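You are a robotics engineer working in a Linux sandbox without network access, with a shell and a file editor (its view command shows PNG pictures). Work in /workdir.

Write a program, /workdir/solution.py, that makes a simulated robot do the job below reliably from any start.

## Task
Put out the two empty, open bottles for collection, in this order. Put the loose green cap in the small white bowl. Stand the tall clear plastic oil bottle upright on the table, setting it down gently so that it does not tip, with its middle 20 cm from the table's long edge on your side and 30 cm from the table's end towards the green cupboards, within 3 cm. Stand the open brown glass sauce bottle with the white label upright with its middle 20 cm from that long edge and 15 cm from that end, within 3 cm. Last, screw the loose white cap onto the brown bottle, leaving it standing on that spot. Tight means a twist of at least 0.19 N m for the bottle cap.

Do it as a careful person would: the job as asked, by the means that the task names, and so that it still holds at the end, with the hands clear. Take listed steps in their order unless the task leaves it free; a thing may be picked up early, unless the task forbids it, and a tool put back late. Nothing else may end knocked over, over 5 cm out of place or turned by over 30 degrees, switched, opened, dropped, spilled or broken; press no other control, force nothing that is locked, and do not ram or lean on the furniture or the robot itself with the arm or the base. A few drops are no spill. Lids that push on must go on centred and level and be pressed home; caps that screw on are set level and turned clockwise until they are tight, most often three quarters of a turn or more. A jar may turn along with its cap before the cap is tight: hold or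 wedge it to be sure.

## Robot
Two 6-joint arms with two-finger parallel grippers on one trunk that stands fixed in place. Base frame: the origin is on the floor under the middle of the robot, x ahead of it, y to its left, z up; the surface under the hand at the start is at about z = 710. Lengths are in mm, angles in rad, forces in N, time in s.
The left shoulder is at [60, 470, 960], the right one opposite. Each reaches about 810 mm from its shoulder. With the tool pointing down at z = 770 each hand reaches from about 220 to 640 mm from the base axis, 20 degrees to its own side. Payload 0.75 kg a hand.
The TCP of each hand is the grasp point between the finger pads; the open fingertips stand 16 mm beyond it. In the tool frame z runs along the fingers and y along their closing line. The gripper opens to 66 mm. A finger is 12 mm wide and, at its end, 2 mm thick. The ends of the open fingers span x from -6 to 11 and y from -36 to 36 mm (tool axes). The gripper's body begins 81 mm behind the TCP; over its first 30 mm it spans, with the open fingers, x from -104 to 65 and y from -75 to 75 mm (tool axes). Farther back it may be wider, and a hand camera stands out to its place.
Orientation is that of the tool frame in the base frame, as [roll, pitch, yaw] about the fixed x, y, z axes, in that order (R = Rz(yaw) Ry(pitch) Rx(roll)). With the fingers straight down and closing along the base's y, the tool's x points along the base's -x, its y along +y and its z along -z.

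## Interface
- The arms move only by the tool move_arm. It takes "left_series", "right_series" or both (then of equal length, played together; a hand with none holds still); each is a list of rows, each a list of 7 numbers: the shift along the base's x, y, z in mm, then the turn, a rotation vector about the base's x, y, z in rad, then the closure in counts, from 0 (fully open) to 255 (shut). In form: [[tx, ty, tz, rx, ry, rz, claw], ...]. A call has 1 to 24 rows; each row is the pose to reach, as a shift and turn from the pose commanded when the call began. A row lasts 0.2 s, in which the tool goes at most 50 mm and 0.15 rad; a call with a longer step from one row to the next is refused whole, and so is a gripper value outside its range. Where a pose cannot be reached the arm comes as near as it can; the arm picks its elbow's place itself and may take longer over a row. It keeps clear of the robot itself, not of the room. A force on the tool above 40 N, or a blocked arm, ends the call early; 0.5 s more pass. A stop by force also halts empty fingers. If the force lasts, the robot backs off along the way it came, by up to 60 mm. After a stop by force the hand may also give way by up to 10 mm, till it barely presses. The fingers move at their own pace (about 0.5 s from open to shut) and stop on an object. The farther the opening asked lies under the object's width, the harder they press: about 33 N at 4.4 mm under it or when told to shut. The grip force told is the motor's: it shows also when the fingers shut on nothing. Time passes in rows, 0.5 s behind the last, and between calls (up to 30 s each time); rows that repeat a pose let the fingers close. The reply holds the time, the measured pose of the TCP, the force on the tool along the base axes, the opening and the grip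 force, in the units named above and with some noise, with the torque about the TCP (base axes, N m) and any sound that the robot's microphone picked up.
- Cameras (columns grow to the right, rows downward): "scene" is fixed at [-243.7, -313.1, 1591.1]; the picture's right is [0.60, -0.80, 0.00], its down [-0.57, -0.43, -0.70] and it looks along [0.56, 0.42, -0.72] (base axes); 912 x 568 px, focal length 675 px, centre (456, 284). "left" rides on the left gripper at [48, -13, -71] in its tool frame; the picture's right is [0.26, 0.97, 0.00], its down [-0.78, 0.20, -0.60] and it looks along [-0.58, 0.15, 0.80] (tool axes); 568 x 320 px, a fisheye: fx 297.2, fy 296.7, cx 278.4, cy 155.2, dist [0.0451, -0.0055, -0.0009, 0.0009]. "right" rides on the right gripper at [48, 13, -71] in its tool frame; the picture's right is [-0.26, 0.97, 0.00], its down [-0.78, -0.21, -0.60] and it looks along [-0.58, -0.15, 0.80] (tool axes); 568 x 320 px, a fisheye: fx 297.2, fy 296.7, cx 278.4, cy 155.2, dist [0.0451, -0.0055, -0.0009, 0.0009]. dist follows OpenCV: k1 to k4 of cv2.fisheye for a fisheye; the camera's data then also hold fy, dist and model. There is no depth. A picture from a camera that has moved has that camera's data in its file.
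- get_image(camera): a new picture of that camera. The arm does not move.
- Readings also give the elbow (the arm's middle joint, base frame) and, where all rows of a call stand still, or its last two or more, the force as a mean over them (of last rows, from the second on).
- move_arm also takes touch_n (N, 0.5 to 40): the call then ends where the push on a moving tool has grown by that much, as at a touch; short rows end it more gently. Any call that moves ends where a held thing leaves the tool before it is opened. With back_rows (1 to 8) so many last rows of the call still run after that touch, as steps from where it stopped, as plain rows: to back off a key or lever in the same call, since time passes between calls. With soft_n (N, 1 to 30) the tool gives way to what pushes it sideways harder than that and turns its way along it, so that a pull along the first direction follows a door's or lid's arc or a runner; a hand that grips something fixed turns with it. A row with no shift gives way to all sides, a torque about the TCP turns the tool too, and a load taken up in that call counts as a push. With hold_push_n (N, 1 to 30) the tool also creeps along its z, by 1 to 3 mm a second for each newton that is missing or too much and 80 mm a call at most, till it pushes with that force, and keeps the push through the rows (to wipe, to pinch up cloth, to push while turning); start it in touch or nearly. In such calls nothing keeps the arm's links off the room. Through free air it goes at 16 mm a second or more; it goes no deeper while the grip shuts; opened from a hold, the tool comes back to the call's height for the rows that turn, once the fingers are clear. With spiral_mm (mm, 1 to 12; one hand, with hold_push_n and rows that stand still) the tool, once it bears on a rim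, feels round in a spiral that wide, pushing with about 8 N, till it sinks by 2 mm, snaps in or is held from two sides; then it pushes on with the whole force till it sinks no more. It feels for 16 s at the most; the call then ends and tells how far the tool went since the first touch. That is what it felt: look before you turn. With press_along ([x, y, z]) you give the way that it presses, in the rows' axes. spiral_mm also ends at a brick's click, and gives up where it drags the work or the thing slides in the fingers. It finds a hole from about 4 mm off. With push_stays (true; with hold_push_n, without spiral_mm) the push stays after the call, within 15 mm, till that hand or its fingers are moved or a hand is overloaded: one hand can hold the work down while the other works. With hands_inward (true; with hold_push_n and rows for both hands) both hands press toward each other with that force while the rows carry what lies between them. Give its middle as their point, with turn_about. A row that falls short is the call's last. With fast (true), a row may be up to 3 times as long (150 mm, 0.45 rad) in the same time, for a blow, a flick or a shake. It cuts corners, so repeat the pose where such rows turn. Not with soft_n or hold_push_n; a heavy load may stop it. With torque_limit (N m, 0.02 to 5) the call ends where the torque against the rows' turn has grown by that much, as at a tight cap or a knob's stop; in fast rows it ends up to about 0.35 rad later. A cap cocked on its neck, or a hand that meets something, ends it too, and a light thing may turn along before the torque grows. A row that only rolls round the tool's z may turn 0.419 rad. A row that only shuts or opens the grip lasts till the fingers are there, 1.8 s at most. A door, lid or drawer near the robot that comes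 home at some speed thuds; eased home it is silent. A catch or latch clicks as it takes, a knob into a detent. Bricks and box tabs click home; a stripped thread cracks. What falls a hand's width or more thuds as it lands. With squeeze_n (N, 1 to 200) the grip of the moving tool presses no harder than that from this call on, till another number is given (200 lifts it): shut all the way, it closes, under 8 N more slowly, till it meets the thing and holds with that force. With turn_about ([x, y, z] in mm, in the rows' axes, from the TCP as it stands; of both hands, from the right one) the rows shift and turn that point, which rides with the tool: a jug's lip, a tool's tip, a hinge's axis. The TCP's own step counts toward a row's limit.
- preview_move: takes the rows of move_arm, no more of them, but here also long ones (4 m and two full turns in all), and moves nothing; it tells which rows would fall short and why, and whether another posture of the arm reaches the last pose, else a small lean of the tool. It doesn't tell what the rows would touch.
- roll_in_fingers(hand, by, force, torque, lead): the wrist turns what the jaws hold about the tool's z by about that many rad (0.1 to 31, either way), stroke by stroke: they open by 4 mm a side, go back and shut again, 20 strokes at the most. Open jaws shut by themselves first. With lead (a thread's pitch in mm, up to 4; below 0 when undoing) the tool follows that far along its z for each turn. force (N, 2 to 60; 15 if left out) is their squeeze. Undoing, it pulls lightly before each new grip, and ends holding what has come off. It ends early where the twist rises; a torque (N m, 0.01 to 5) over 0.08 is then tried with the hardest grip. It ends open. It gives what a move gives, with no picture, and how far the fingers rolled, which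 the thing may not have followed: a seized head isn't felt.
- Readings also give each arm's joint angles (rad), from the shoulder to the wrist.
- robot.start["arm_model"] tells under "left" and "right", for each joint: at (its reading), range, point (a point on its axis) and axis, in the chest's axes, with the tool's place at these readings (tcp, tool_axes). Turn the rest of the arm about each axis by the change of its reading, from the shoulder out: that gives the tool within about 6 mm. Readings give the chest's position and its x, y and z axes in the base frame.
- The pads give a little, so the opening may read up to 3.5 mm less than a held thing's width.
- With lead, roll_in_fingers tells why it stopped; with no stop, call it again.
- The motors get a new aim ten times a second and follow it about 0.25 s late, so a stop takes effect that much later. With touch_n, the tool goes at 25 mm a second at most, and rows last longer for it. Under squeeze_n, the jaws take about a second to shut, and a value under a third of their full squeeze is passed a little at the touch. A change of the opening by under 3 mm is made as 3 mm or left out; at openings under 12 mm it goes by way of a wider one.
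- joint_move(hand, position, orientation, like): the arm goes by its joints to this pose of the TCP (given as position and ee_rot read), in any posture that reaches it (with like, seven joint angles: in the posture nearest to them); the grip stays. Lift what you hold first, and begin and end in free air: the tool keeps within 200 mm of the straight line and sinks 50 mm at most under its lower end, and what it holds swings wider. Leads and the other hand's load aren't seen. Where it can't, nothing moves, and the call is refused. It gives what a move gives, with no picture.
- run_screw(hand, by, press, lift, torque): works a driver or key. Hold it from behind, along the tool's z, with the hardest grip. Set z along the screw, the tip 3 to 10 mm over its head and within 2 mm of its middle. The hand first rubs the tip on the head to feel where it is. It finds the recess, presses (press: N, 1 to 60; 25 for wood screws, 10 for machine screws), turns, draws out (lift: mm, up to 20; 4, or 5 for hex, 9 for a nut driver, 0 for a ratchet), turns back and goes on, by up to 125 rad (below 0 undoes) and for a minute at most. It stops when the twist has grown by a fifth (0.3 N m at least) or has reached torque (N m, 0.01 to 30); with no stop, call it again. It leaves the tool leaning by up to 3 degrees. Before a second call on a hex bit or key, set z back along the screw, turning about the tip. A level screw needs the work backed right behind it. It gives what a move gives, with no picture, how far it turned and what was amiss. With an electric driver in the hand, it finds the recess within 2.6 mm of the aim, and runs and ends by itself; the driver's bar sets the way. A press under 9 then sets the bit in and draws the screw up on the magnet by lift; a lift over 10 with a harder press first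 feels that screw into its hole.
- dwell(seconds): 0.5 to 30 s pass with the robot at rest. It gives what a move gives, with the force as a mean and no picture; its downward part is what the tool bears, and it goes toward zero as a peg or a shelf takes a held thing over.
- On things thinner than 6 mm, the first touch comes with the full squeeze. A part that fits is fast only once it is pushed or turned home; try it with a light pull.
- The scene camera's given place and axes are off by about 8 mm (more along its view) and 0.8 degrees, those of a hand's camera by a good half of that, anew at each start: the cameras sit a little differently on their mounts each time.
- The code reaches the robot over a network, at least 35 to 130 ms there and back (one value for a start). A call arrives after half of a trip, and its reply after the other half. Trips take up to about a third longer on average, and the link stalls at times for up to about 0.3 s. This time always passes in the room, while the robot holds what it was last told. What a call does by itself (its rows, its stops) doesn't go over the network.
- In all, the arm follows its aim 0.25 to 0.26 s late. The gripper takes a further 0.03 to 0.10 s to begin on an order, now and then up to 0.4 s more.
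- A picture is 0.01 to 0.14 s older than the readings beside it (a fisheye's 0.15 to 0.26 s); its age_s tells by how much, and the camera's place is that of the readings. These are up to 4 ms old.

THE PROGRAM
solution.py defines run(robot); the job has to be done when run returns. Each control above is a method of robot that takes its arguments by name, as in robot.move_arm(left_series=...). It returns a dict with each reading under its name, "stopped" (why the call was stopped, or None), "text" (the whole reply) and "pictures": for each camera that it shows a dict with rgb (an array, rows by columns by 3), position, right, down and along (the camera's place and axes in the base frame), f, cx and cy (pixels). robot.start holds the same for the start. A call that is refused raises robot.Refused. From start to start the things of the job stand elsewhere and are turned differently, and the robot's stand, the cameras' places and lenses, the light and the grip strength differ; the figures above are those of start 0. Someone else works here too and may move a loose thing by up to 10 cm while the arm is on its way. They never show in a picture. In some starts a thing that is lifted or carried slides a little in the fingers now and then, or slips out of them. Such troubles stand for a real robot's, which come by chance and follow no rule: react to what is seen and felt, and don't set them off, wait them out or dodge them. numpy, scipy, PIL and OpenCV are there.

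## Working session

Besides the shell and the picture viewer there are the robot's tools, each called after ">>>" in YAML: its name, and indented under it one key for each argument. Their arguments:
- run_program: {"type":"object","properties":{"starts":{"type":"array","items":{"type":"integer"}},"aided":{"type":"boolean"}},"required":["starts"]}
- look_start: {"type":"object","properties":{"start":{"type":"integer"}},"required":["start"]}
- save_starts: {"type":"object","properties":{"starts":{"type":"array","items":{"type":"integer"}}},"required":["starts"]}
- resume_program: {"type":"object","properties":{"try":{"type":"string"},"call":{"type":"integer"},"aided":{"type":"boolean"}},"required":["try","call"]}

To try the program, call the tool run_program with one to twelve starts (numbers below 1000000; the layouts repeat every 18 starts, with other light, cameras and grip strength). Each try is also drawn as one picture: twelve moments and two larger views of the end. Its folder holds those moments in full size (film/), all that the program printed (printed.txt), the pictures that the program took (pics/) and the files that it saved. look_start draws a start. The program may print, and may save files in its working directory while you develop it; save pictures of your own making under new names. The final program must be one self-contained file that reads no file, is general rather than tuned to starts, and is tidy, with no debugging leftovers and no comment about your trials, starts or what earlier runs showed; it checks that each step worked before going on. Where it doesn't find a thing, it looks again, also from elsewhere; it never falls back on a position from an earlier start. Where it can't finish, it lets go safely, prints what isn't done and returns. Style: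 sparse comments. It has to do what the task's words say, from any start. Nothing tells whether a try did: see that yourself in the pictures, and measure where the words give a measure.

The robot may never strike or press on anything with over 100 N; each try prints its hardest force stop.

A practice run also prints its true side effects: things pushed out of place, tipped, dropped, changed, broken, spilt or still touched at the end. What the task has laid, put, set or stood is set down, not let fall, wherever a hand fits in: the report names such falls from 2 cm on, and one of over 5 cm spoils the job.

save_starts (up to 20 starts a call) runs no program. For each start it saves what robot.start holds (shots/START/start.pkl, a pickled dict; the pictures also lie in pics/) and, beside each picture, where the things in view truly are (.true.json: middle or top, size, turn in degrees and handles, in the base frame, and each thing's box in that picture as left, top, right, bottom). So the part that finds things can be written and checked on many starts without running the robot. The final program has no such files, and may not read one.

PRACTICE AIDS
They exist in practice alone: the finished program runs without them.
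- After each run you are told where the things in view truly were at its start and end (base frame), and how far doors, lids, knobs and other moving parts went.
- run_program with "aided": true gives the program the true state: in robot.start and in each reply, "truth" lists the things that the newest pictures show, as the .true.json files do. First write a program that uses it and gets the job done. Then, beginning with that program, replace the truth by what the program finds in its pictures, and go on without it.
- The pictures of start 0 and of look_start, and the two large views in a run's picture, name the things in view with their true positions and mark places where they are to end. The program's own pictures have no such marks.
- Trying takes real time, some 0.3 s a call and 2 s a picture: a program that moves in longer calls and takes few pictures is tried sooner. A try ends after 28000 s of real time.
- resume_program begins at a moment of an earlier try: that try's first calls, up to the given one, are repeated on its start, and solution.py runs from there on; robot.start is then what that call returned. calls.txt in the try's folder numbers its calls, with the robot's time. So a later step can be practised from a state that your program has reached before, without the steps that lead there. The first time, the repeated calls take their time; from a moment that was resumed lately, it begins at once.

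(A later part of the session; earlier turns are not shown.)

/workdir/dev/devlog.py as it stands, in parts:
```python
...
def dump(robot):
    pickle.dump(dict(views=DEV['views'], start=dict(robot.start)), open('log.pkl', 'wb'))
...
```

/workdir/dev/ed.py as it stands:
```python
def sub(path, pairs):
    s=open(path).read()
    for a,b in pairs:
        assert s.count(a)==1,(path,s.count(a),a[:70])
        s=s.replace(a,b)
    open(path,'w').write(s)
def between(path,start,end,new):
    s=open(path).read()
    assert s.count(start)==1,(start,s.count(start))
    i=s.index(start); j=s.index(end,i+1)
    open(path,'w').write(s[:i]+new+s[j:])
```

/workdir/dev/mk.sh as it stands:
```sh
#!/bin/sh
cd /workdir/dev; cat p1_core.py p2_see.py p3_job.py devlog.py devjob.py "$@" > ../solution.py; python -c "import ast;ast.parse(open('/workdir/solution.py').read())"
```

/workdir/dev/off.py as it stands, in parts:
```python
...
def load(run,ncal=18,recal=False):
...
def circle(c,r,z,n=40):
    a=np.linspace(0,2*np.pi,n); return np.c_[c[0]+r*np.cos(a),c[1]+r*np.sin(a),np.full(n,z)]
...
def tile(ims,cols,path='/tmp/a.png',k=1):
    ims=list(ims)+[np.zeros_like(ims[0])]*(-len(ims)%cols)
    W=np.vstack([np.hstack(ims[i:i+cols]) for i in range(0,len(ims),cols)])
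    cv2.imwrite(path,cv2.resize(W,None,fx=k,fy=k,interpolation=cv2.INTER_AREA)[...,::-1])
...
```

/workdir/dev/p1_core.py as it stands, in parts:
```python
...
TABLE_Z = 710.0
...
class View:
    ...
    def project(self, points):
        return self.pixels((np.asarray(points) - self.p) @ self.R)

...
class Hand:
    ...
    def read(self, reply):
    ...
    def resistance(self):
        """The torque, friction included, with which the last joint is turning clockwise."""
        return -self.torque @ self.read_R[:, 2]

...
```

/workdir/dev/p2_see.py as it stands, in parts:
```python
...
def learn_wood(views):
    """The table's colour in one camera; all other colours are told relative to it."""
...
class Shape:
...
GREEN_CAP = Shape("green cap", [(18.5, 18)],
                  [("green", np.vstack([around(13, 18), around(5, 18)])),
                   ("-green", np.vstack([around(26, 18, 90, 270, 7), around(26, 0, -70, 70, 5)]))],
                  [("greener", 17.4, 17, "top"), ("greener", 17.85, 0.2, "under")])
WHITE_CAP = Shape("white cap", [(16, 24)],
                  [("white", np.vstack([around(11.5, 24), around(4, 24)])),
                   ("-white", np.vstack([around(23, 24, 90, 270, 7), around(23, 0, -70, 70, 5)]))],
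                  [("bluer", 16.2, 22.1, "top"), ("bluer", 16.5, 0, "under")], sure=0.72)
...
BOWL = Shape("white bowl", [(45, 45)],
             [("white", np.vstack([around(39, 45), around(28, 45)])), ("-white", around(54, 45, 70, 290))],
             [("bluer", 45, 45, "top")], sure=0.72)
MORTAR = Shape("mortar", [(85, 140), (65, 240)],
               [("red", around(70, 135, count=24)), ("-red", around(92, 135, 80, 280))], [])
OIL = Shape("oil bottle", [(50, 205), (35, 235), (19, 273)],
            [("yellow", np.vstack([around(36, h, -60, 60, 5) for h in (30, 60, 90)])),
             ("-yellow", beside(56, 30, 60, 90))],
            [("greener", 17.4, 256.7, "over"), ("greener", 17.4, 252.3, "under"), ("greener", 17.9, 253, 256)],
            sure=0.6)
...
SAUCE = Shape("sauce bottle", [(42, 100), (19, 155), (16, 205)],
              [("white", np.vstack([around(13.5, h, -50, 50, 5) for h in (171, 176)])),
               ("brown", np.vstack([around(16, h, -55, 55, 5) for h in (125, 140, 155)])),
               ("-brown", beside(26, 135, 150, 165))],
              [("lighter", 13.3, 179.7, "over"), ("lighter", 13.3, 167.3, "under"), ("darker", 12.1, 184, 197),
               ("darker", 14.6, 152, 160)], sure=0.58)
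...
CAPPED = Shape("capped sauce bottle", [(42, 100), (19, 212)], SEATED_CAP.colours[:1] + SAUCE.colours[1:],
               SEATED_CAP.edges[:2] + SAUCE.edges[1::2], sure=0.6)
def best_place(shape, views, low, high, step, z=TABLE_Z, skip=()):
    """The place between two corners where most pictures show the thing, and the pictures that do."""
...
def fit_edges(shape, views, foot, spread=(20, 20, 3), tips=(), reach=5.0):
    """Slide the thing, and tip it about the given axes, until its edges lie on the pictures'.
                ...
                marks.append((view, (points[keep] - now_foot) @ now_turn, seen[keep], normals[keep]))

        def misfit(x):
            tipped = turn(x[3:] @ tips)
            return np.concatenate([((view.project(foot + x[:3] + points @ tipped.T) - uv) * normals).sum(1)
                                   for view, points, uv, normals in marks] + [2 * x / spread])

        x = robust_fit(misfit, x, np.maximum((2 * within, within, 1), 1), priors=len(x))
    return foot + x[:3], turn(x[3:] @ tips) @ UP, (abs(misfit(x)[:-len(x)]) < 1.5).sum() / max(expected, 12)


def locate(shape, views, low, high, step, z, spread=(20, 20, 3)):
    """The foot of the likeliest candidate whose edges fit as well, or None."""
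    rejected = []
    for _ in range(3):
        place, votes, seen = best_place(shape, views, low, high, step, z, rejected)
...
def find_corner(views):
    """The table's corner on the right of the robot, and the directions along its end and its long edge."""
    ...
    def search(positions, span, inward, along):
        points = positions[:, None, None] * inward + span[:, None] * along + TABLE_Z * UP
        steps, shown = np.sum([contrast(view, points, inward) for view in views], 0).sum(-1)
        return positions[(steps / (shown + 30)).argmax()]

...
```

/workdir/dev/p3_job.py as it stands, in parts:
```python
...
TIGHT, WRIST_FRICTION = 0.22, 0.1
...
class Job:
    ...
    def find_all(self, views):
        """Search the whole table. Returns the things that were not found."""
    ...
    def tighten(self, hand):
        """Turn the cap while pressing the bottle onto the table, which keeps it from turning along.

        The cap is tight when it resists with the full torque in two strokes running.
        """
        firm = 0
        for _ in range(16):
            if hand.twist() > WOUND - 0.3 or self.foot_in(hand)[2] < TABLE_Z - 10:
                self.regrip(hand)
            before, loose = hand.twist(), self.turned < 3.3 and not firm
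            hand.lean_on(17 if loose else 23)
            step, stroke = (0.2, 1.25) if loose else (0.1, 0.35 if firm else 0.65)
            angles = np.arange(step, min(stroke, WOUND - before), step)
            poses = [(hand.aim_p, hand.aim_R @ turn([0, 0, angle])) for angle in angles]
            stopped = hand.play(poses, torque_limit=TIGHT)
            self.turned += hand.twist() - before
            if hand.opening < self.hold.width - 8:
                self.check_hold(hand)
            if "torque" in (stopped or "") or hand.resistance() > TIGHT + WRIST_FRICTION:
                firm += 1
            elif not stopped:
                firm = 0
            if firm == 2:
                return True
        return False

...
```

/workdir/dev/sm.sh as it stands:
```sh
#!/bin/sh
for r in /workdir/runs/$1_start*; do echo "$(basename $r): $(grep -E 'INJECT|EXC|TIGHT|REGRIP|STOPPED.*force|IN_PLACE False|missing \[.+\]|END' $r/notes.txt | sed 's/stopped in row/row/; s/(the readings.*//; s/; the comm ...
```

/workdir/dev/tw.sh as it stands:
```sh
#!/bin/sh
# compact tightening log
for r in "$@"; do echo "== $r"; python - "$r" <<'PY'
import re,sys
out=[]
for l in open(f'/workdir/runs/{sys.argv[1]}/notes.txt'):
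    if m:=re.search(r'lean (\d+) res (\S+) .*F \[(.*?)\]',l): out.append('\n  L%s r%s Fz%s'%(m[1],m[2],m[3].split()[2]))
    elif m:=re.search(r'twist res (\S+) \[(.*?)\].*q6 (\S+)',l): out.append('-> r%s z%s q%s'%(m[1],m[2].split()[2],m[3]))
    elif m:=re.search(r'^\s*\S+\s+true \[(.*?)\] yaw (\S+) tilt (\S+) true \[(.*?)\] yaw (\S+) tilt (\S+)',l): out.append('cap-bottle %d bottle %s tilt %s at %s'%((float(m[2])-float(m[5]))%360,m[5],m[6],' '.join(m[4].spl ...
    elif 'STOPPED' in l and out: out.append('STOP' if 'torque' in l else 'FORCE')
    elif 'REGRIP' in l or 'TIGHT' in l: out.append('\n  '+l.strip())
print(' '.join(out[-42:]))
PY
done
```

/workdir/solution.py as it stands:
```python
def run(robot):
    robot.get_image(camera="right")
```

>>> resume_program:
  try: "038_start720044"
  call: 241

```text
start 720044: the program ran to its end; ended at 327 s after 1 calls; force stops 0; side effects: sauce/cap is still touched; sauce/cap does not stay where it was left; picture: runs/039_start720044/film.png
truly, at the start (base frame, mm): lid middle [330.0, 170.0, 719.0], turned -90.0 degrees; small bowl middle [382.0, 396.0, 732.0], turned -82.0 degrees; sunflower oil bottle middle [580.0, 90.0, 846.0], turned -90.0 degrees; arm mounting strip top [340.0, 450.0, 710.0], turned -90.0 degrees; fish sauce bottle middle [489.0, -76.0, 810.0], turned -10.0 degrees; bottle cap middle [340.0, -140.0, 722.0], turned -90.0 degrees; wooden pestle middle [630.0, 379.0, 850.0], turned -69.0 degrees
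truly, at the end (base frame, mm): lid middle [387.0, 396.0, 726.0], turned -54.0 degrees; small bowl middle [385.0, 396.0, 732.0], turned -78.0 degrees; sunflower oil bottle middle [404.0, 92.0, 846.0], turned -99.0 degrees; arm mounting strip top [340.0, 450.0, 710.0], turned -90.0 degrees; fish sauce bottle middle [402.0, -42.0, 810.0], turned -1.0 degrees; bottle cap middle [401.0, -42.0, 932.0], turned 17.0 degrees; wooden pestle middle [630.0, 379.0, 850.0], turned -69.0 degrees
truly, parts that move: dial turns from 0 (shut) to 355 (open) degrees: 0 at the start, 0 to 0 on the way, 0 at the end; gas knob turns from 0 (shut) to 100 (open) degrees: 0 at the start, 0 to 0 on the way, 0 at the end; cartridge cover turns from 0 (shut) to 100 (open) degrees: -0 at the start, -0 to -0 on the way, -0 at the end
```

```bash
cd /workdir/dev; ./mk.sh
```

```text
(no output)
```

>>> run_program:
  starts: [720044,44,1056]
  aided: true

```text
start 720044: the program ran to its end; ended at 428 s after 316 calls; force stops 0; side effects: none; picture: runs/040_start720044/film.png
truly, at the start (base frame, mm): lid middle [330.0, 170.0, 719.0], turned -90.0 degrees; small bowl middle [382.0, 396.0, 732.0], turned -82.0 degrees; sunflower oil bottle middle [580.0, 90.0, 846.0], turned -90.0 degrees; arm mounting strip top [340.0, 450.0, 710.0], turned -90.0 degrees; fish sauce bottle middle [489.0, -76.0, 810.0], turned -10.0 degrees; bottle cap middle [340.0, -140.0, 722.0], turned -90.0 degrees; wooden pestle middle [630.0, 379.0, 850.0], turned -69.0 degrees
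truly, at the end (base frame, mm): lid middle [385.0, 395.0, 726.0], turned -55.0 degrees; small bowl middle [382.0, 396.0, 732.0], turned -81.0 degrees; sunflower oil bottle middle [403.0, 97.0, 846.0], turned -100.0 degrees; arm mounting strip top [340.0, 450.0, 710.0], turned -90.0 degrees; fish sauce bottle middle [401.0, -44.0, 810.0], turned -9.0 degrees; bottle cap middle [401.0, -44.0, 903.0], turned 101.0 degrees; wooden pestle middle [630.0, 379.0, 850.0], turned -69.0 degrees
truly, parts that move: dial turns from 0 (shut) to 355 (open) degrees: 0 at the start, 0 to 0 on the way, 0 at the end; gas knob turns from 0 (shut) to 100 (open) degrees: 0 at the start, 0 to 0 on the way, 0 at the end; cartridge cover turns from 0 (shut) to 100 (open) degrees: -0 at the start, -0 to -0 on the way, -0 at the end
All steps are done.

start 44: the program ran to its end; ended at 431 s after 327 calls; force stops 1, the hardest at 40 N; side effects: none; picture: runs/040_start44/film.png
truly, at the start (base frame, mm): lid middle [330.0, 170.0, 719.0], turned -90.0 degrees; small bowl middle [382.0, 396.0, 732.0], turned -82.0 degrees; sunflower oil bottle middle [580.0, 90.0, 846.0], turned -90.0 degrees; arm mounting strip top [340.0, 450.0, 710.0], turned -90.0 degrees; fish sauce bottle middle [489.0, -76.0, 810.0], turned -10.0 degrees; bottle cap middle [340.0, -140.0, 722.0], turned -90.0 degrees
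truly, at the end (base frame, mm): lid middle [387.0, 398.0, 726.0], turned -55.0 degrees; small bowl middle [384.0, 397.0, 732.0], turned -81.0 degrees; sunflower oil bottle middle [406.0, 96.0, 847.0], turned -101.0 degrees; arm mounting strip top [340.0, 450.0, 710.0], turned -90.0 degrees; fish sauce bottle middle [405.0, -45.0, 810.0], turned -27.0 degrees; bottle cap middle [405.0, -45.0, 903.0], turned -167.0 degrees; wooden pestle middle [630.0, 379.0, 850.0], turned -69.0 degrees
truly, parts that move: dial turns from 0 (shut) to 355 (open) degrees: 0 at the start, 0 to 0 on the way, 0 at the end; gas knob turns from 0 (shut) to 100 (open) degrees: 0 at the start, 0 to 0 on the way, 0 at the end; cartridge cover turns from 0 (shut) to 100 (open) degrees: -0 at the start, -0 to -0 on the way, -0 at the end
All steps are done.

start 1056: the program ran to its end; ended at 698 s after 469 calls; force stops 0; side effects: none; picture: runs/040_start1056/film.png
truly, at the start (base frame, mm): lid middle [306.0, 70.0, 719.0], turned -90.0 degrees; small bowl middle [316.0, 264.0, 732.0], turned 31.0 degrees; sunflower oil bottle middle [556.0, -10.0, 846.0], turned -90.0 degrees; arm mounting strip top [390.0, 350.0, 710.0], turned -90.0 degrees; fish sauce bottle middle [543.0, -125.0, 810.0], turned -150.0 degrees; wooden pestle middle [606.0, 279.0, 851.0], turned -69.0 degrees; wooden mortar middle [586.0, 250.0, 794.0], turned 150.0 degrees; bottle cap middle [390.0, -240.0, 722.0], turned -90.0 degrees; chopping board middle [586.0, 270.0, 729.0], turned -90.0 degrees; non-slip mat middle [583.0, 258.0, 712.0], turned -90.0 degrees
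truly, at the end (base frame, mm): lid middle [320.0, 261.0, 726.0], turned -74.0 degrees; small bowl middle [318.0, 263.0, 732.0], turned 28.0 degrees; sunflower oil bottle middle [452.0, 0.0, 846.0], turned -82.0 degrees; arm mounting strip top [390.0, 350.0, 710.0], turned -90.0 degrees; fish sauce bottle middle [444.0, -155.0, 810.0], turned -93.0 degrees; bottle cap middle [444.0, -155.0, 903.0], turned 131.0 degrees; wooden pestle middle [606.0, 279.0, 851.0], turned -69.0 degrees
truly, parts that move: gas knob turns from 0 (shut) to 100 (open) degrees: 0 at the start, 0 to 0 on the way, 0 at the end; dial turns from 0 (shut) to 355 (open) degrees: 0 at the start, 0 to 0 on the way, 0 at the end; kitchen scale tare button slides from 0 (shut) to 2 (open) mm: -0 at the start, -0 to -0 on the way, -0 at the end
All steps are done.
```

```bash
cd /workdir; cp dev/final_v037.py solution.py; dev/sm.sh 040; dev/tw.sh 040_start720044 040_start44 040_start1056
```

```text
040_start1056:  81.5 FIND_ALL missing ['white bowl']| 507.6 REGRIPPED call 343| 560.0 TIGHT False turned 9.01 true cap angle 264| 648.9 TIGHT True turned 10.65 true cap angle 266| 697.6 END call 470 cpu 66 MB 675|
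040_start44:  365.4 STOPPED right row 5 (right hand): the force on the tool passed its limit at 40 N | 390.2 TIGHT True turned 5.02 true cap angle 260| 430.7 END call 328 cpu 22 MB 386|
040_start720044:  387.3 TIGHT True turned 4.68 true cap angle 261| 427.9 END call 317 cpu 22 MB 386|
== 040_start720044

  L17 r0.02 Fz17.3 -> r0.06 z916.9 q-1.548 cap-bottle 302 bottle -1 tilt 0 at 401. -44. 
  L17 r0.04 Fz9.1 -> r0.08 z915.8 q-0.353 cap-bottle 233 bottle -1 tilt 0 at 401. -43. 
  L17 r-0.07 Fz15.5 -> r0.09 z915. q0.836 cap-bottle 165 bottle -1 tilt 0 at 401. -43. 
  L23 r0.08 Fz23.6 -> r0.09 z914.5 q1.431 cap-bottle 132 bottle -2 tilt 0 at 401. -43. 
  L23 r-0.04 Fz23.8 STOP -> r-0.06 z914.5 q1.778 cap-bottle 111 bottle -1 tilt 0 at 401. -43. 
  L23 r-0.07 Fz24.3 STOP -> r-0.08 z914.2 q1.937 cap-bottle 110 bottle -9 tilt 0 at 401. -44. 
  387.3 TIGHT True turned 4.68 true cap angle 261
== 040_start44

  L17 r0.04 Fz13.8 -> r0.05 z918.1 q-1.553 cap-bottle 54 bottle -4 tilt 1 at 407. -43. 
  L17 r0.04 Fz15.6 -> r0.07 z917. q-0.347 cap-bottle 346 bottle -5 tilt 0 at 406. -42. 
  L17 r0.06 Fz12.4 -> r0.07 z916.2 q0.859 cap-bottle 278 bottle -6 tilt 0 at 405. -43. FORCE 
  L23 r-0.02 Fz15.2 -> r0.08 z915.4 q1.459 cap-bottle 244 bottle -6 tilt 0 at 407. -41. 
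  L23 r0.00 Fz30.9 STOP -> r-0.07 z915.1 q1.990 cap-bottle 221 bottle -13 tilt 0 at 406. -45. 
  L23 r-0.10 Fz22.4 STOP -> r-0.03 z915.2 q2.253 cap-bottle 220 bottle -27 tilt 0 at 405. -45. 
  390.2 TIGHT True turned 5.02 true cap angle 260
== 040_start1056
cap-bottle 227 bottle 95 tilt 0 at 452. -149. 
  L23 r-0.05 Fz25.1 STOP -> r-0.15 z907. q-1.075 cap-bottle 227 bottle 82 tilt 0 at 452. -149. 
  L23 r-0.12 Fz22.5 -> r0.29 z907. q-0.819 cap-bottle 226 bottle 68 tilt 0 at 452. -150. 
  L23 r-0.15 Fz23.7 STOP -> r-0.08 z906.7 q-0.492 cap-bottle 227 bottle 50 tilt 0 at 451. -152. 
  L23 r-0.07 Fz22.5 -> r0.25 z907. q-0.216 cap-bottle 226 bottle 35 tilt 0 at 450. -153. 
  L23 r0.00 Fz24.4 STOP -> r0.05 z906.4 q0.365 cap-bottle 226 bottle 3 tilt 0 at 449. -152. 
  L23 r-0.07 Fz21.2 -> r0.26 z906.6 q0.644 cap-bottle 226 bottle -13 tilt 0 at 447. -152. 
  560.0 TIGHT False turned 9.01 true cap angle 264 
  L23 r-0.07 Fz23.3 -> r0.31 z907.7 q-2.094 cap-bottle 226 bottle -37 tilt 0 at 444. -152. 
  L23 r-0.15 Fz21.8 STOP -> r-0.11 z906.8 q-1.871 cap-bottle 226 bottle -49 tilt 0 at 445. -152. 
  L23 r-0.17 Fz22.6 -> r0.25 z906.9 q-1.616 cap-bottle 226 bottle -63 tilt 0 at 445. -153. 
  L23 r-0.14 Fz24.4 STOP -> r-0.13 z906.2 q-1.279 cap-bottle 224 bottle -79 tilt 0 at 444. -154. 
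  L23 r-0.16 Fz22.6 STOP -> r-0.09 z906.2 q-1.028 cap-bottle 224 bottle -93 tilt 0 at 444. -155. 
  648.9 TIGHT True turned 10.65 true cap angle 266
```

```bash
cd /workdir/dev; cat > c23.py <<'E'
import re,glob,numpy as np
from PIL import Image, ImageDraw
rows=[]
for d in sorted(glob.glob('/workdir/runs/0*_start*')):
    try: L=open(d+'/notes.txt').read().split('\n')
    except FileNotFoundError: continue
    rel0=None; S=[]; stop=False
    for l in L:
        if m:=re.search(r'SEATED true \[.*?\] yaw (\S+) tilt \S+ true \[.*?\] yaw (\S+)',l): rel0=float(m[1])-float(m[2]); S=[]
        elif 'STOPPED' in l: stop='torque' in l
        elif m:=re.search(r'twist res (\S+) \[(.*?)\].*F \[(.*?)\]',l): r=float(m[1]); fz=float(m[3].split()[2])
        elif (m:=re.search(r'^\s*\S+\s+true \[(.*?)\] yaw (\S+) tilt (\S+) true \[(.*?)\] yaw (\S+) tilt (\S+)',l)) and rel0 is not None:
            S.append(((rel0-float(m[2])+float(m[5]))%360,r,stop,float(m[5]),fz)); stop=False
    if S:
        free=np.mean([s[1] for s in S if s[0]<215 and not s[2]])
        print(d[14:].replace('start',''),'free %.2f'%free,' '.join('%d:%s'%(a,'S' if st else '%.2f'%(r-free)) for a,r,st,b,f in S if a>=215)[:150])
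E
python c23.py
```

```text
027_11 free 0.14 237:-0.02 248:-0.01 257:S 259:S
027_12 free 0.00 237:-0.00 257:0.20 261:0.27 262:0.30 265:0.30 269:S 270:0.25 269:0.29 269:S 269:S
027_14 free 0.08 239:-0.01 260:S 263:S
027_15 free 0.05 234:-0.00 262:S 263:S
027_16 free 0.04 239:-0.01 262:S 262:S
027_17 free 0.12 238:0.05 261:S 261:S
028_13 free 0.15 240:0.02 262:S 262:S
028_28 free 0.07 239:0.08 258:0.21 259:0.24 262:0.24 263:0.21 263:S 263:S
028_38 free 0.08 237:-0.01 260:S 264:S
028_39 free 0.06 240:0.06 252:0.16 259:0.30 263:S
028_40 free 0.04 236:0.01 253:0.21 261:S 263:S
028_41 free 0.07 234:-0.00 262:0.25 265:S
029_38 free 0.05 240:-0.02 257:0.24 260:0.30 261:S
029_39 free 0.08 237:0.03 253:0.09 260:S 263:S
029_40 free 0.03 239:0.02 253:0.17 261:S 264:S
029_42 free 0.08 241:0.08 260:0.32 265:S
029_43 free 0.04 233:0.07 259:S 261:0.22 262:0.21 262:S 262:S
040_1056 free 0.01 239:0.03 252:0.15 259:0.27 264:0.33 263:0.28 263:0.22 263:0.29 263:S 264:0.28 263:S 264:0.24 264:S 264:0.25 264:0.30 264:S 264:0.24 266:S 266:S
040_44 free 0.06 236:0.02 259:S 260:S
040_720044 free 0.08 239:0.01 260:S 261:S
```

```bash
cd /workdir/dev; cat off.py; cat c21.py; grep -l "missing \['" ../runs/*/notes.txt
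```

```text
import pickle,glob,os,sys
exec(open('/workdir/dev/p1_core.py').read())
for _p in ('p2_see.py','p3_job.py'):
    if os.path.exists('/workdir/dev/'+_p): exec(open('/workdir/dev/'+_p).read())
np.set_printoptions(precision=1,suppress=True,linewidth=170)
class Fake: pass
def load(run,ncal=18,recal=False):
    d=pickle.load(open(f'/workdir/runs/{run}/log.pkl','rb')); rb=Fake(); rb.start=d['start']
    H={s:Hand(rb,s) for s in ('left','right')}
    for s in H: View(H[s],rb.start['pictures'][s])
    V=[]
    for v in d['views']:
        h=H[v['side']]; h.q=v['q']; h.opening=v['opening']; w=View(h,v['pic']); w.truth={t['name']:t for t in v['truth'] or []}; w.t=v['t']; w.n=v['n']; V.append(w)
    cache=f'/workdir/runs/{run}/cal.pkl'
    last={v['side']:v for v in d['views']}
    if not recal and all(np.any(v['je']) for v in last.values()) and len(last)==2:
        for s in H: H[s].joint_error,H[s].mount_error=last[s]['je'],last[s]['me']
    elif os.path.exists(cache) and not recal:
        for s,(a,b) in pickle.load(open(cache,'rb')).items(): H[s].joint_error,H[s].mount_error=a,b
    else:
        print('misfit',calibrate(list(H.values()),V[:ncal])); pickle.dump({s:(h.joint_error,h.mount_error) for s,h in H.items()},open(cache,'wb'))
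    for v in V: v.place()
    T={t['name']:np.array(t.get('centre',t.get('top'))) for t in d['start'].get('truth') or []}
    return H,V,T
def circle(c,r,z,n=40):
    a=np.linspace(0,2*np.pi,n); return np.c_[c[0]+r*np.cos(a),c[1]+r*np.sin(a),np.full(n,z)]
def draw(im,uv,col,k=1):
    cv2.polylines(im,[(((uv+.5)*k-.5)*16).astype(np.int32)],False,col,1,cv2.LINE_AA,4)
def tile(ims,cols,path='/tmp/a.png',k=1):
    ims=list(ims)+[np.zeros_like(ims[0])]*(-len(ims)%cols)
    W=np.vstack([np.hstack(ims[i:i+cols]) for i in range(0,len(ims),cols)])
    cv2.imwrite(path,cv2.resize(W,None,fx=k,fy=k,interpolation=cv2.INTER_AREA)[...,::-1])
def scatter(x,y,title='',c=None,w=280,h=220,line=False):
    im=np.full((h,w,3),255,np.uint8); x=np.asarray(x,float); y=np.asarray(y,float)
    x0,x1,y0,y1=x.min(),x.max()+1e-9,y.min(),y.max()+1e-9
    X=lambda v:(10+(v-x0)/(x1-x0)*(w-20)); Y=lambda v:(h-25-(v-y0)/(y1-y0)*(h-50))
    if x0<0<x1: cv2.line(im,(int(X(0)),20),(int(X(0)),h-20),(200,200,200))
    if y0<0<y1: cv2.line(im,(0,int(Y(0))),(w,int(Y(0))),(200,200,200))
    for i in range(len(x)):
        t=i/len(x) if c is None else c[i]
        cv2.circle(im,(int(X(x[i])),int(Y(y[i]))),2,(int(255*t),60,int(255*(1-t))),-1)
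    cv2.putText(im,title,(3,13),0,.42,(0,0,0)); cv2.putText(im,'x %.3g..%.3g y %.3g..%.3g'%(x0,x1,y0,y1),(3,h-6),0,.42,(0,0,0))
    cv2.rectangle(im,(0,0),(w-1,h-1),(0,0,0)); return im
from off import *
import resource,time
N={GREEN_CAP:'lid',BOWL:'small bowl',OIL:'sunflower oil bottle',SAUCE:'fish sauce bottle',CAPPED:'fish sauce bottle',WHITE_CAP:'bottle cap',MORTAR:'wooden mortar'}
for run in sys.argv[2:]:
    if not os.path.exists(f'/workdir/runs/{run}/log.pkl'): continue
    H,V,T=load(run)
    for s in H: learn_wood([v for v in V[:18] if v.hand is H[s]])
    job=Job.__new__(Job); job.corner=find_corner(V[:18]); job.feet={}
    ts=[float(l.split()[0]) for l in open(f'/workdir/runs/{run}/notes.txt') if 'FIND_ALL' in l]
    out=[]
    for t in ts[:int(sys.argv[1])]:
        k=max(i for i,v in enumerate(V) if v.t<=t+0.05); vs=V[k-17:k+1]
        tr={}
        for v in V[:k+1]: tr.update(v.truth)
        job.feet={}
        miss=job.find_all(vs)
        e={s.name:np.linalg.norm(f[:2]-tr[N[s]]['centre'][:2]) for s,f in job.feet.items() if N[s] in tr}
        out.append('%d:%s%s%s'%(t,'ok' if not miss else [s.name for s in miss],'C' if CAPPED in job.feet else '',''.join(' %s %.0f'%(k,x) for k,x in e.items() if x>9)+('' if MORTAR in job.feet else ' nomortar')))
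        for v in vs: v.maps=None
    print(run,' '.join(out),flush=True)
../runs/020_start4/notes.txt
../runs/025_start0/notes.txt
../runs/025_start10/notes.txt
../runs/025_start8/notes.txt
../runs/025_start9/notes.txt
../runs/027_start28/notes.txt
../runs/029_start41/notes.txt
../runs/040_start1056/notes.txt
```

```bash
cd /workdir/dev; cat > c24.py <<'E'
from off import *
for run in sys.argv[1:]:
    if not os.path.exists(f'/workdir/runs/{run}/log.pkl'): continue
    H,V,T=load(run); vs=V[:18]
    for s in H: learn_wood([v for v in vs if v.hand is H[s]])
    c=find_corner(vs); tr={}
    for v in vs: tr.update(v.truth)
    out=[]
    for shape,n in ((BOWL,'small bowl'),(WHITE_CAP,'bottle cap'),(GREEN_CAP,'lid'),(OIL,'sunflower oil bottle'),(SAUCE,'fish sauce bottle')):
        rej=[]; o=[]
        for _ in range(3):
            place,votes,seen=best_place(shape,vs,c[0],c[0]+[560,800],4,TABLE_Z,rej)
            if not seen or votes<1.2: break
            foot,_,agree=fit_edges(shape,seen,np.r_[place,TABLE_Z],reach=5); rej.append(place)
            e=np.linalg.norm(foot[:2]-tr[n]['centre'][:2])
            o.append('%s%.1f/%d/%.2f'%('*' if e<15 else '',votes,len(seen),agree))
        out.append(shape.name[:7]+' '+' '.join(o))
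    print(run[:3]+run[9:],' | '.join(out),flush=True)
E
python c24.py 040_start1056 040_start44 040_start720044 028_start13 028_start28 028_start38 028_start39 028_start40 028_start41
```

```text
0401056 white b *8.1/12/0.66 *4.0/12/0.73 *2.8/8/0.69 | white c *7.9/10/0.94 4.7/10/0.37 4.3/10/0.54 | green c *6.8/10/1.00 *1.5/5/1.00 | oil bot *4.3/13/0.85 3.3/9/0.21 2.9/9/0.17 | sauce b *5.7/9/0.99 1.3/4/0.19
04044 white b *4.8/6/1.00 *2.4/6/1.00 *2.1/6/1.00 | white c *8.8/11/0.91 3.9/8/0.26 3.2/6/0.37 | green c *8.4/11/1.00 *2.2/6/1.00 | oil bot *3.6/12/0.96 2.7/6/0.26 2.4/7/0.26 | sauce b *5.5/8/0.97
040720044 white b *4.8/6/1.00 *2.4/6/1.00 2.2/8/0.26 | white c *8.8/11/0.93 4.0/8/0.38 3.4/7/0.30 | green c *8.4/11/1.00 *1.5/5/1.00 | oil bot *3.6/11/0.96 2.6/5/0.16 2.3/7/0.21 | sauce b *7.3/10/0.96
02813 white b *6.2/8/1.00 *4.5/9/0.91 *3.0/8/1.00 | white c *7.2/9/0.90 4.1/8/0.40 2.8/7/0.33 | green c *7.6/10/1.00 *1.2/5/1.00 | oil bot *4.1/12/0.92 *3.6/12/0.91 3.5/7/0.14 | sauce b *7.2/10/0.95
02828 white b *6.7/9/1.00 3.0/10/0.28 *2.9/7/1.00 | white c *5.5/7/0.89 5.3/12/0.64 3.7/11/0.41 | green c *5.8/8/1.00 | oil bot *3.6/10/0.95 *2.7/9/0.27 2.6/8/0.15 | sauce b *3.9/6/0.98
02838 white b *6.9/9/1.00 *4.5/10/0.31 *2.7/11/1.00 | white c *8.8/11/0.91 3.2/7/0.27 3.2/7/0.41 | green c *9.5/12/1.00 *1.2/5/1.00 | oil bot *3.7/12/0.97 2.9/8/0.25 2.6/6/0.30 | sauce b *7.0/10/0.98
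02839 white b *6.9/10/0.93 *3.5/9/0.83 3.3/8/0.28 | white c *6.4/8/0.94 4.7/10/0.51 4.5/10/0.37 | green c *6.6/11/1.00 *1.9/4/1.00 | oil bot *4.7/12/0.83 *3.4/10/0.32 2.9/7/0.37 | sauce b *4.0/7/0.95
02840 white b *5.7/10/0.95 3.2/11/0.23 2.4/7/0.54 | white c *7.6/10/0.96 5.2/12/0.61 4.4/11/0.61 | green c *7.2/10/1.00 *2.0/5/1.00 | oil bot *3.9/11/0.96 2.8/8/0.17 *2.5/6/0.53 | sauce b *5.4/7/1.00
02841 white b *6.3/9/1.00 3.6/11/0.40 *3.4/9/1.00 | white c *7.6/11/0.95 4.3/11/0.57 4.0/11/0.53 | green c *8.7/11/1.00 *1.5/5/0.99 | oil bot *3.2/12/0.93 2.4/7/0.00 *2.2/7/0.90 | sauce b *4.7/7/0.99
```

```bash
cd /workdir/dev; grep -E "misfit|BEARINGS|FIND_ALL" ../runs/040_start1056/notes.txt | cut -c1-330; cat > v9.py <<'E'
from off import *
H,V,T=load(sys.argv[1]); vs=V[:18]
for s in H: learn_wood([v for v in vs if v.hand is H[s]])
c=find_corner(vs)
place,votes,seen=best_place(BOWL,vs,c[0],c[0]+[560,800],4,TABLE_Z)
foot,_,agree=fit_edges(BOWL,seen,np.r_[place,TABLE_Z],reach=5); print(place,foot,agree,T.get('small bowl'))
ims=[]
for v in seen:
    a=fit_edges(BOWL,[v],foot,(0.01,0.01,0.01),reach=1)[2]; f1,_,b=fit_edges(BOWL,[v],foot)
    k=3; im=cv2.resize(v.rgb,None,fx=k,fy=k,interpolation=cv2.INTER_CUBIC)
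    uv=v.project(circle(foot,45,foot[2]+45)); 
    for p in uv: cv2.circle(im,tuple(((p+.5)*k).astype(int).tolist()),1,(255,0,255),-1)
    m=(uv.mean(0)*k).astype(int); im=cv2.copyMakeBorder(im,300,300,300,300,0)[m[1]+170:m[1]+430,m[0]+150:m[0]+450].copy()
    cv2.putText(im,'%s %.2f %.2f %s'%(v.hand.side,a,b,(f1-foot).round()),(3,14),0,.45,(255,255,0)); ims.append(im)
tile(ims,4)
E
python v9.py 040_start1056
```

```text
  68.0 misfit 0.72
  81.5 FIND_ALL missing ['white bowl']
 157.1 misfit 0.61
 188.9 FIND_ALL missing []
 188.9 BEARINGS [ 256.9 -297. ] yaw 0.07 mortar [581. 255.] e[-5.  5.] | green c [311.  71.] e[5. 1.] | white b [317. 266.] e[1. 2.] | oil bot [563.  -4.] e[7. 6.] | sauce b [ 551. -120.] e[8. 5.] | white c [ 397. -238.] e[7. 2.]
[321.2 259.3] [318.6 266.3 702.1] 0.663905325443787 [316. 264. 732.]
```

View /tmp/a.png

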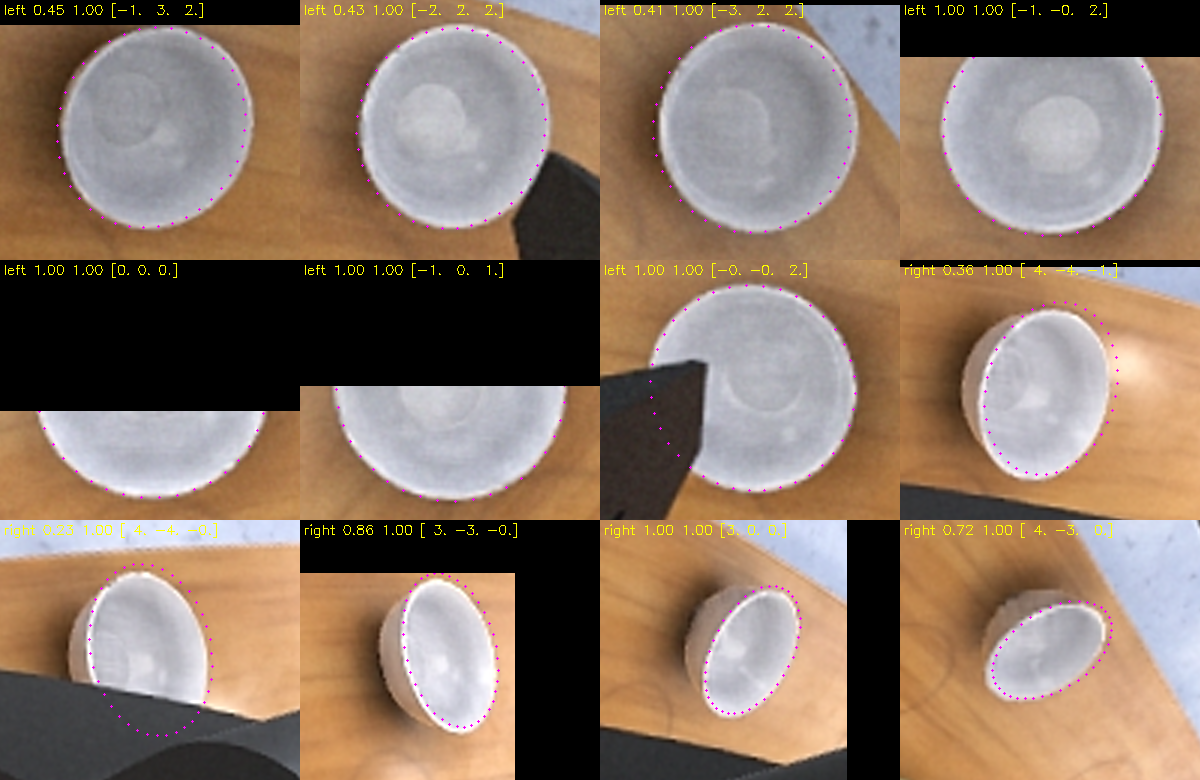

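```bash
cd /workdir/dev; cat > c25.py <<'E'
from off import *
R=[]
for run in sys.argv[2:]:
    if not os.path.exists(f'/workdir/runs/{run}/log.pkl'): continue
    try: H,V,T=load(run)
    except Exception as e: print(run,repr(e)); continue
    vs=V[:18]
    for s in H: learn_wood([v for v in vs if v.hand is H[s]])
    c=find_corner(vs); tr={}
    for v in vs: tr.update(v.truth)
    if not tr or c is None: continue
    for shape,n in ((BOWL,'small bowl'),(WHITE_CAP,'bottle cap'),(GREEN_CAP,'lid'),(OIL,'sunflower oil bottle'),(SAUCE,'fish sauce bottle')):
        rej=[]
        for k in range(3):
            place,votes,seen=best_place(shape,vs,c[0],c[0]+[560,800],4,TABLE_Z,rej)
            if not seen or votes<1.2: break
            foot,_,agree=fit_edges(shape,seen,np.r_[place,TABLE_Z],reach=5); rej.append(place)
            each=np.median([fit_edges(shape,[v],foot,(5,5,3),reach=4)[2] for v in seen])
            R.append((run,shape.name,k,np.linalg.norm(foot[:2]-tr[n]['centre'][:2]),votes,agree,each))
    del H,V,vs
pickle.dump(R,open(sys.argv[1],'wb'))
E
export OMP_NUM_THREADS=1; (python c25.py /tmp/r1.pkl $(cd ../runs; ls -d 025_* 026_* 040_*) &  python c25.py /tmp/r2.pkl $(cd ../runs; ls -d 027_* 028_* 029_*) & wait); python - <<'E'
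import pickle,numpy as np
R=pickle.load(open('/tmp/r1.pkl','rb'))+pickle.load(open('/tmp/r2.pkl','rb'))
for n in sorted({r[1] for r in R}):
    t=[r for r in R if r[1]==n and r[2]==0 and r[3]<15]; f=[r for r in R if r[1]==n and r[3]>35]
    print(n,len(t),'first wrong',[(r[0],round(r[3])) for r in R if r[1]==n and r[2]==0 and r[3]>=15])
    print('  true joint',np.sort([r[5] for r in t])[:5].round(2),'each',np.sort([r[6] for r in t])[:5].round(2))
    print('  false joint',np.sort([r[5] for r in f])[-5:].round(2),'each',np.sort([r[6] for r in f])[-5:].round(2))
E
```

```text
Still running in the background as job /tmp/bash_jobs.1000/42673f490641 (pid 8850).
```

```bash
cd /tmp/bash_jobs.1000/42673f490641; cat stdout | tail; tail -20 stderr; ls -la /tmp/r?.pkl
```

```text
Traceback (most recent call last):
  File "<stdin>", line 2, in <module>
FileNotFoundError: [Errno 2] No such file or directory: '/tmp/r2.pkl'
-rw-r--r-- 1 agent agent 16149 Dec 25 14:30 /tmp/r1.pkl
```

```bash
cd /workdir/dev; export OMP_NUM_THREADS=1; (cd ../runs; ls -d 027_* 028_* 029_*) | xargs -P2 -I{} python c25.py /tmp/q_{}.pkl {} ; python - <<'E'
import pickle,numpy as np,glob
R=sum([pickle.load(open(f,'rb')) for f in ['/tmp/r1.pkl']+glob.glob('/tmp/q_*.pkl')],[])
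for n in sorted({r[1] for r in R}):
    t=[r for r in R if r[1]==n and r[2]==0 and r[3]<15]; f=[r for r in R if r[1]==n and r[3]>35]
    print(n,len(t),'first wrong',[(r[0],round(r[3])) for r in R if r[1]==n and r[2]==0 and r[3]>=15])
    print('  true joint',np.sort([r[5] for r in t])[:5].round(2),'each',np.sort([r[6] for r in t])[:5].round(2))
    print('  false joint',np.sort([r[5] for r in f])[-5:].round(2),'each',np.sort([r[6] for r in f])[-5:].round(2))
E
```

```text
green cap 22 first wrong []
  true joint [0.96 0.98 0.99 1.   1.  ] each [1. 1. 1. 1. 1.]
  false joint [] each []
oil bottle 20 first wrong [('025_start9', 30), ('027_start14', 27)]
  true joint [0.59 0.7  0.85 0.85 0.89] each [0. 0. 0. 0. 0.]
  false joint [0.21 0.26] each [0.12 0.4 ]
sauce bottle 22 first wrong []
  true joint [0.72 0.86 0.89 0.91 0.95] each [0.98 1.   1.   1.   1.  ]
  false joint [0.18 0.19 0.2  0.22 0.36] each [0.26 0.28 0.29 0.3  0.41]
white bowl 22 first wrong []
  true joint [0.66 0.83 0.83 0.88 0.95] each [1. 1. 1. 1. 1.]
  false joint [0.4  0.48 0.52 0.55 0.58] each [0.38 0.54 0.55 0.55 0.56]
white cap 22 first wrong []
  true joint [0.82 0.87 0.89 0.89 0.9 ] each [0.88 0.89 0.9  0.91 0.94]
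  false joint [0.6  0.6  0.61 0.63 0.64] each [0.66 0.68 0.7  0.7  0.7 ]xargs: python: terminated by signal 9
```

```bash
cd /workdir/dev; cp p2_see.py p2_see_v037.py; cp p3_job.py p3_job_v037.py; python - <<'E'
from ed import sub
sub('p2_see.py',[('''            return foot
        rejected.append(place)
''','''            return foot
        # The pictures may disagree by a few millimetres, though each of them shows the thing plainly.
        alone = [fit_edges(shape, [view], foot, (5, 5, 3), reach=4)[2] for view in seen]
        if len(alone) > 2 and np.median(alone) > 0.85:
            return foot
        rejected.append(place)
''')])
sub('p3_job.py',[('''            elif not stopped:
                firm = 0
''','''            elif not stopped and hand.resistance() < TIGHT:
                firm = 0
'''),("resists with the full torque in two strokes running.","resists with the full torque in two strokes, with no free one between them.")])
E
cat > c26.py <<'E'
from off import *
N={GREEN_CAP:'lid',BOWL:'small bowl',OIL:'sunflower oil bottle',SAUCE:'fish sauce bottle',CAPPED:'fish sauce bottle',WHITE_CAP:'bottle cap',MORTAR:'wooden mortar'}
run=sys.argv[1]
d=pickle.load(open(f'/workdir/runs/{run}/log.pkl','rb')); keep={v['side']:v for v in d['views']}
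d['views']=d['views'][:18]
for v in d['views']: v['je'],v['me']=keep[v['side']]['je'],keep[v['side']]['me']
_l=pickle.load; pickle.load=lambda f:d
H,V,T=load(run); tr={}
for v in V: tr.update(v.truth)
for s in H: learn_wood([v for v in V if v.hand is H[s]])
job=Job.__new__(Job); job.corner=find_corner(V); rng=np.random.default_rng(1); base=[v.p.copy() for v in V]; out=[]
for noise in (0,1.5,2.5):
    for v,p in zip(V,base): v.p=p+rng.normal(0,noise,3)
    job.feet={}; miss=job.find_all(V)
    e={s.name:np.linalg.norm(f[:2]-tr[N[s]]['centre'][:2]) for s,f in job.feet.items() if N[s] in tr and s is not MORTAR}
    out.append('%s%s'%('ok' if not miss else [s.name for s in miss],''.join(' %s %.0f'%(k,x) for k,x in e.items() if x>12)))
print(run,' | '.join(out),flush=True)
E
export OMP_NUM_THREADS=1; (cd ../runs; ls -d 040_start1056 040_start44 025_start9 027_start14 027_start28 026_start0 026_start5 028_start39 028_start40 027_start11) | timeout 560 xargs -P2 -I{} python c26.py {}
```

```text
025_start9 ok | ok | ok
026_start0 ok | ok | ['oil bottle']
027_start11 ok | ok | ok
026_start5 ok | ok | ok
027_start14 ok | ok | ok
027_start28 ok | ok | ok
028_start39 ok | ok | ok
028_start40 ok | ok | ok
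040_start44 ok | ok oil bottle 13 | ok white bowl 13 oil bottle 14
040_start1056 ok | ok | ['oil bottle']
```

```bash
cd /workdir/dev; cat p1_core.py p2_see.py p3_job.py > ../solution.py; cp ../solution.py final_v041.py; cd ..; diff dev/final_v037.py solution.py; awk 'length>120' solution.py
```

```text
679a680,683
>         # The pictures may disagree by a few millimetres, though each of them shows the thing plainly.
>         alone = [fit_edges(shape, [view], foot, (5, 5, 3), reach=4)[2] for view in seen]
>         if len(alone) > 2 and np.median(alone) > 0.85:
>             return foot
1249c1253
<         The cap is tight when it resists with the full torque in two strokes running.
---
>         The cap is tight when it resists with the full torque in two strokes, with no free one between them.
1266c1270
<             elif not stopped:
---
>             elif not stopped and hand.resistance() < TIGHT:
```

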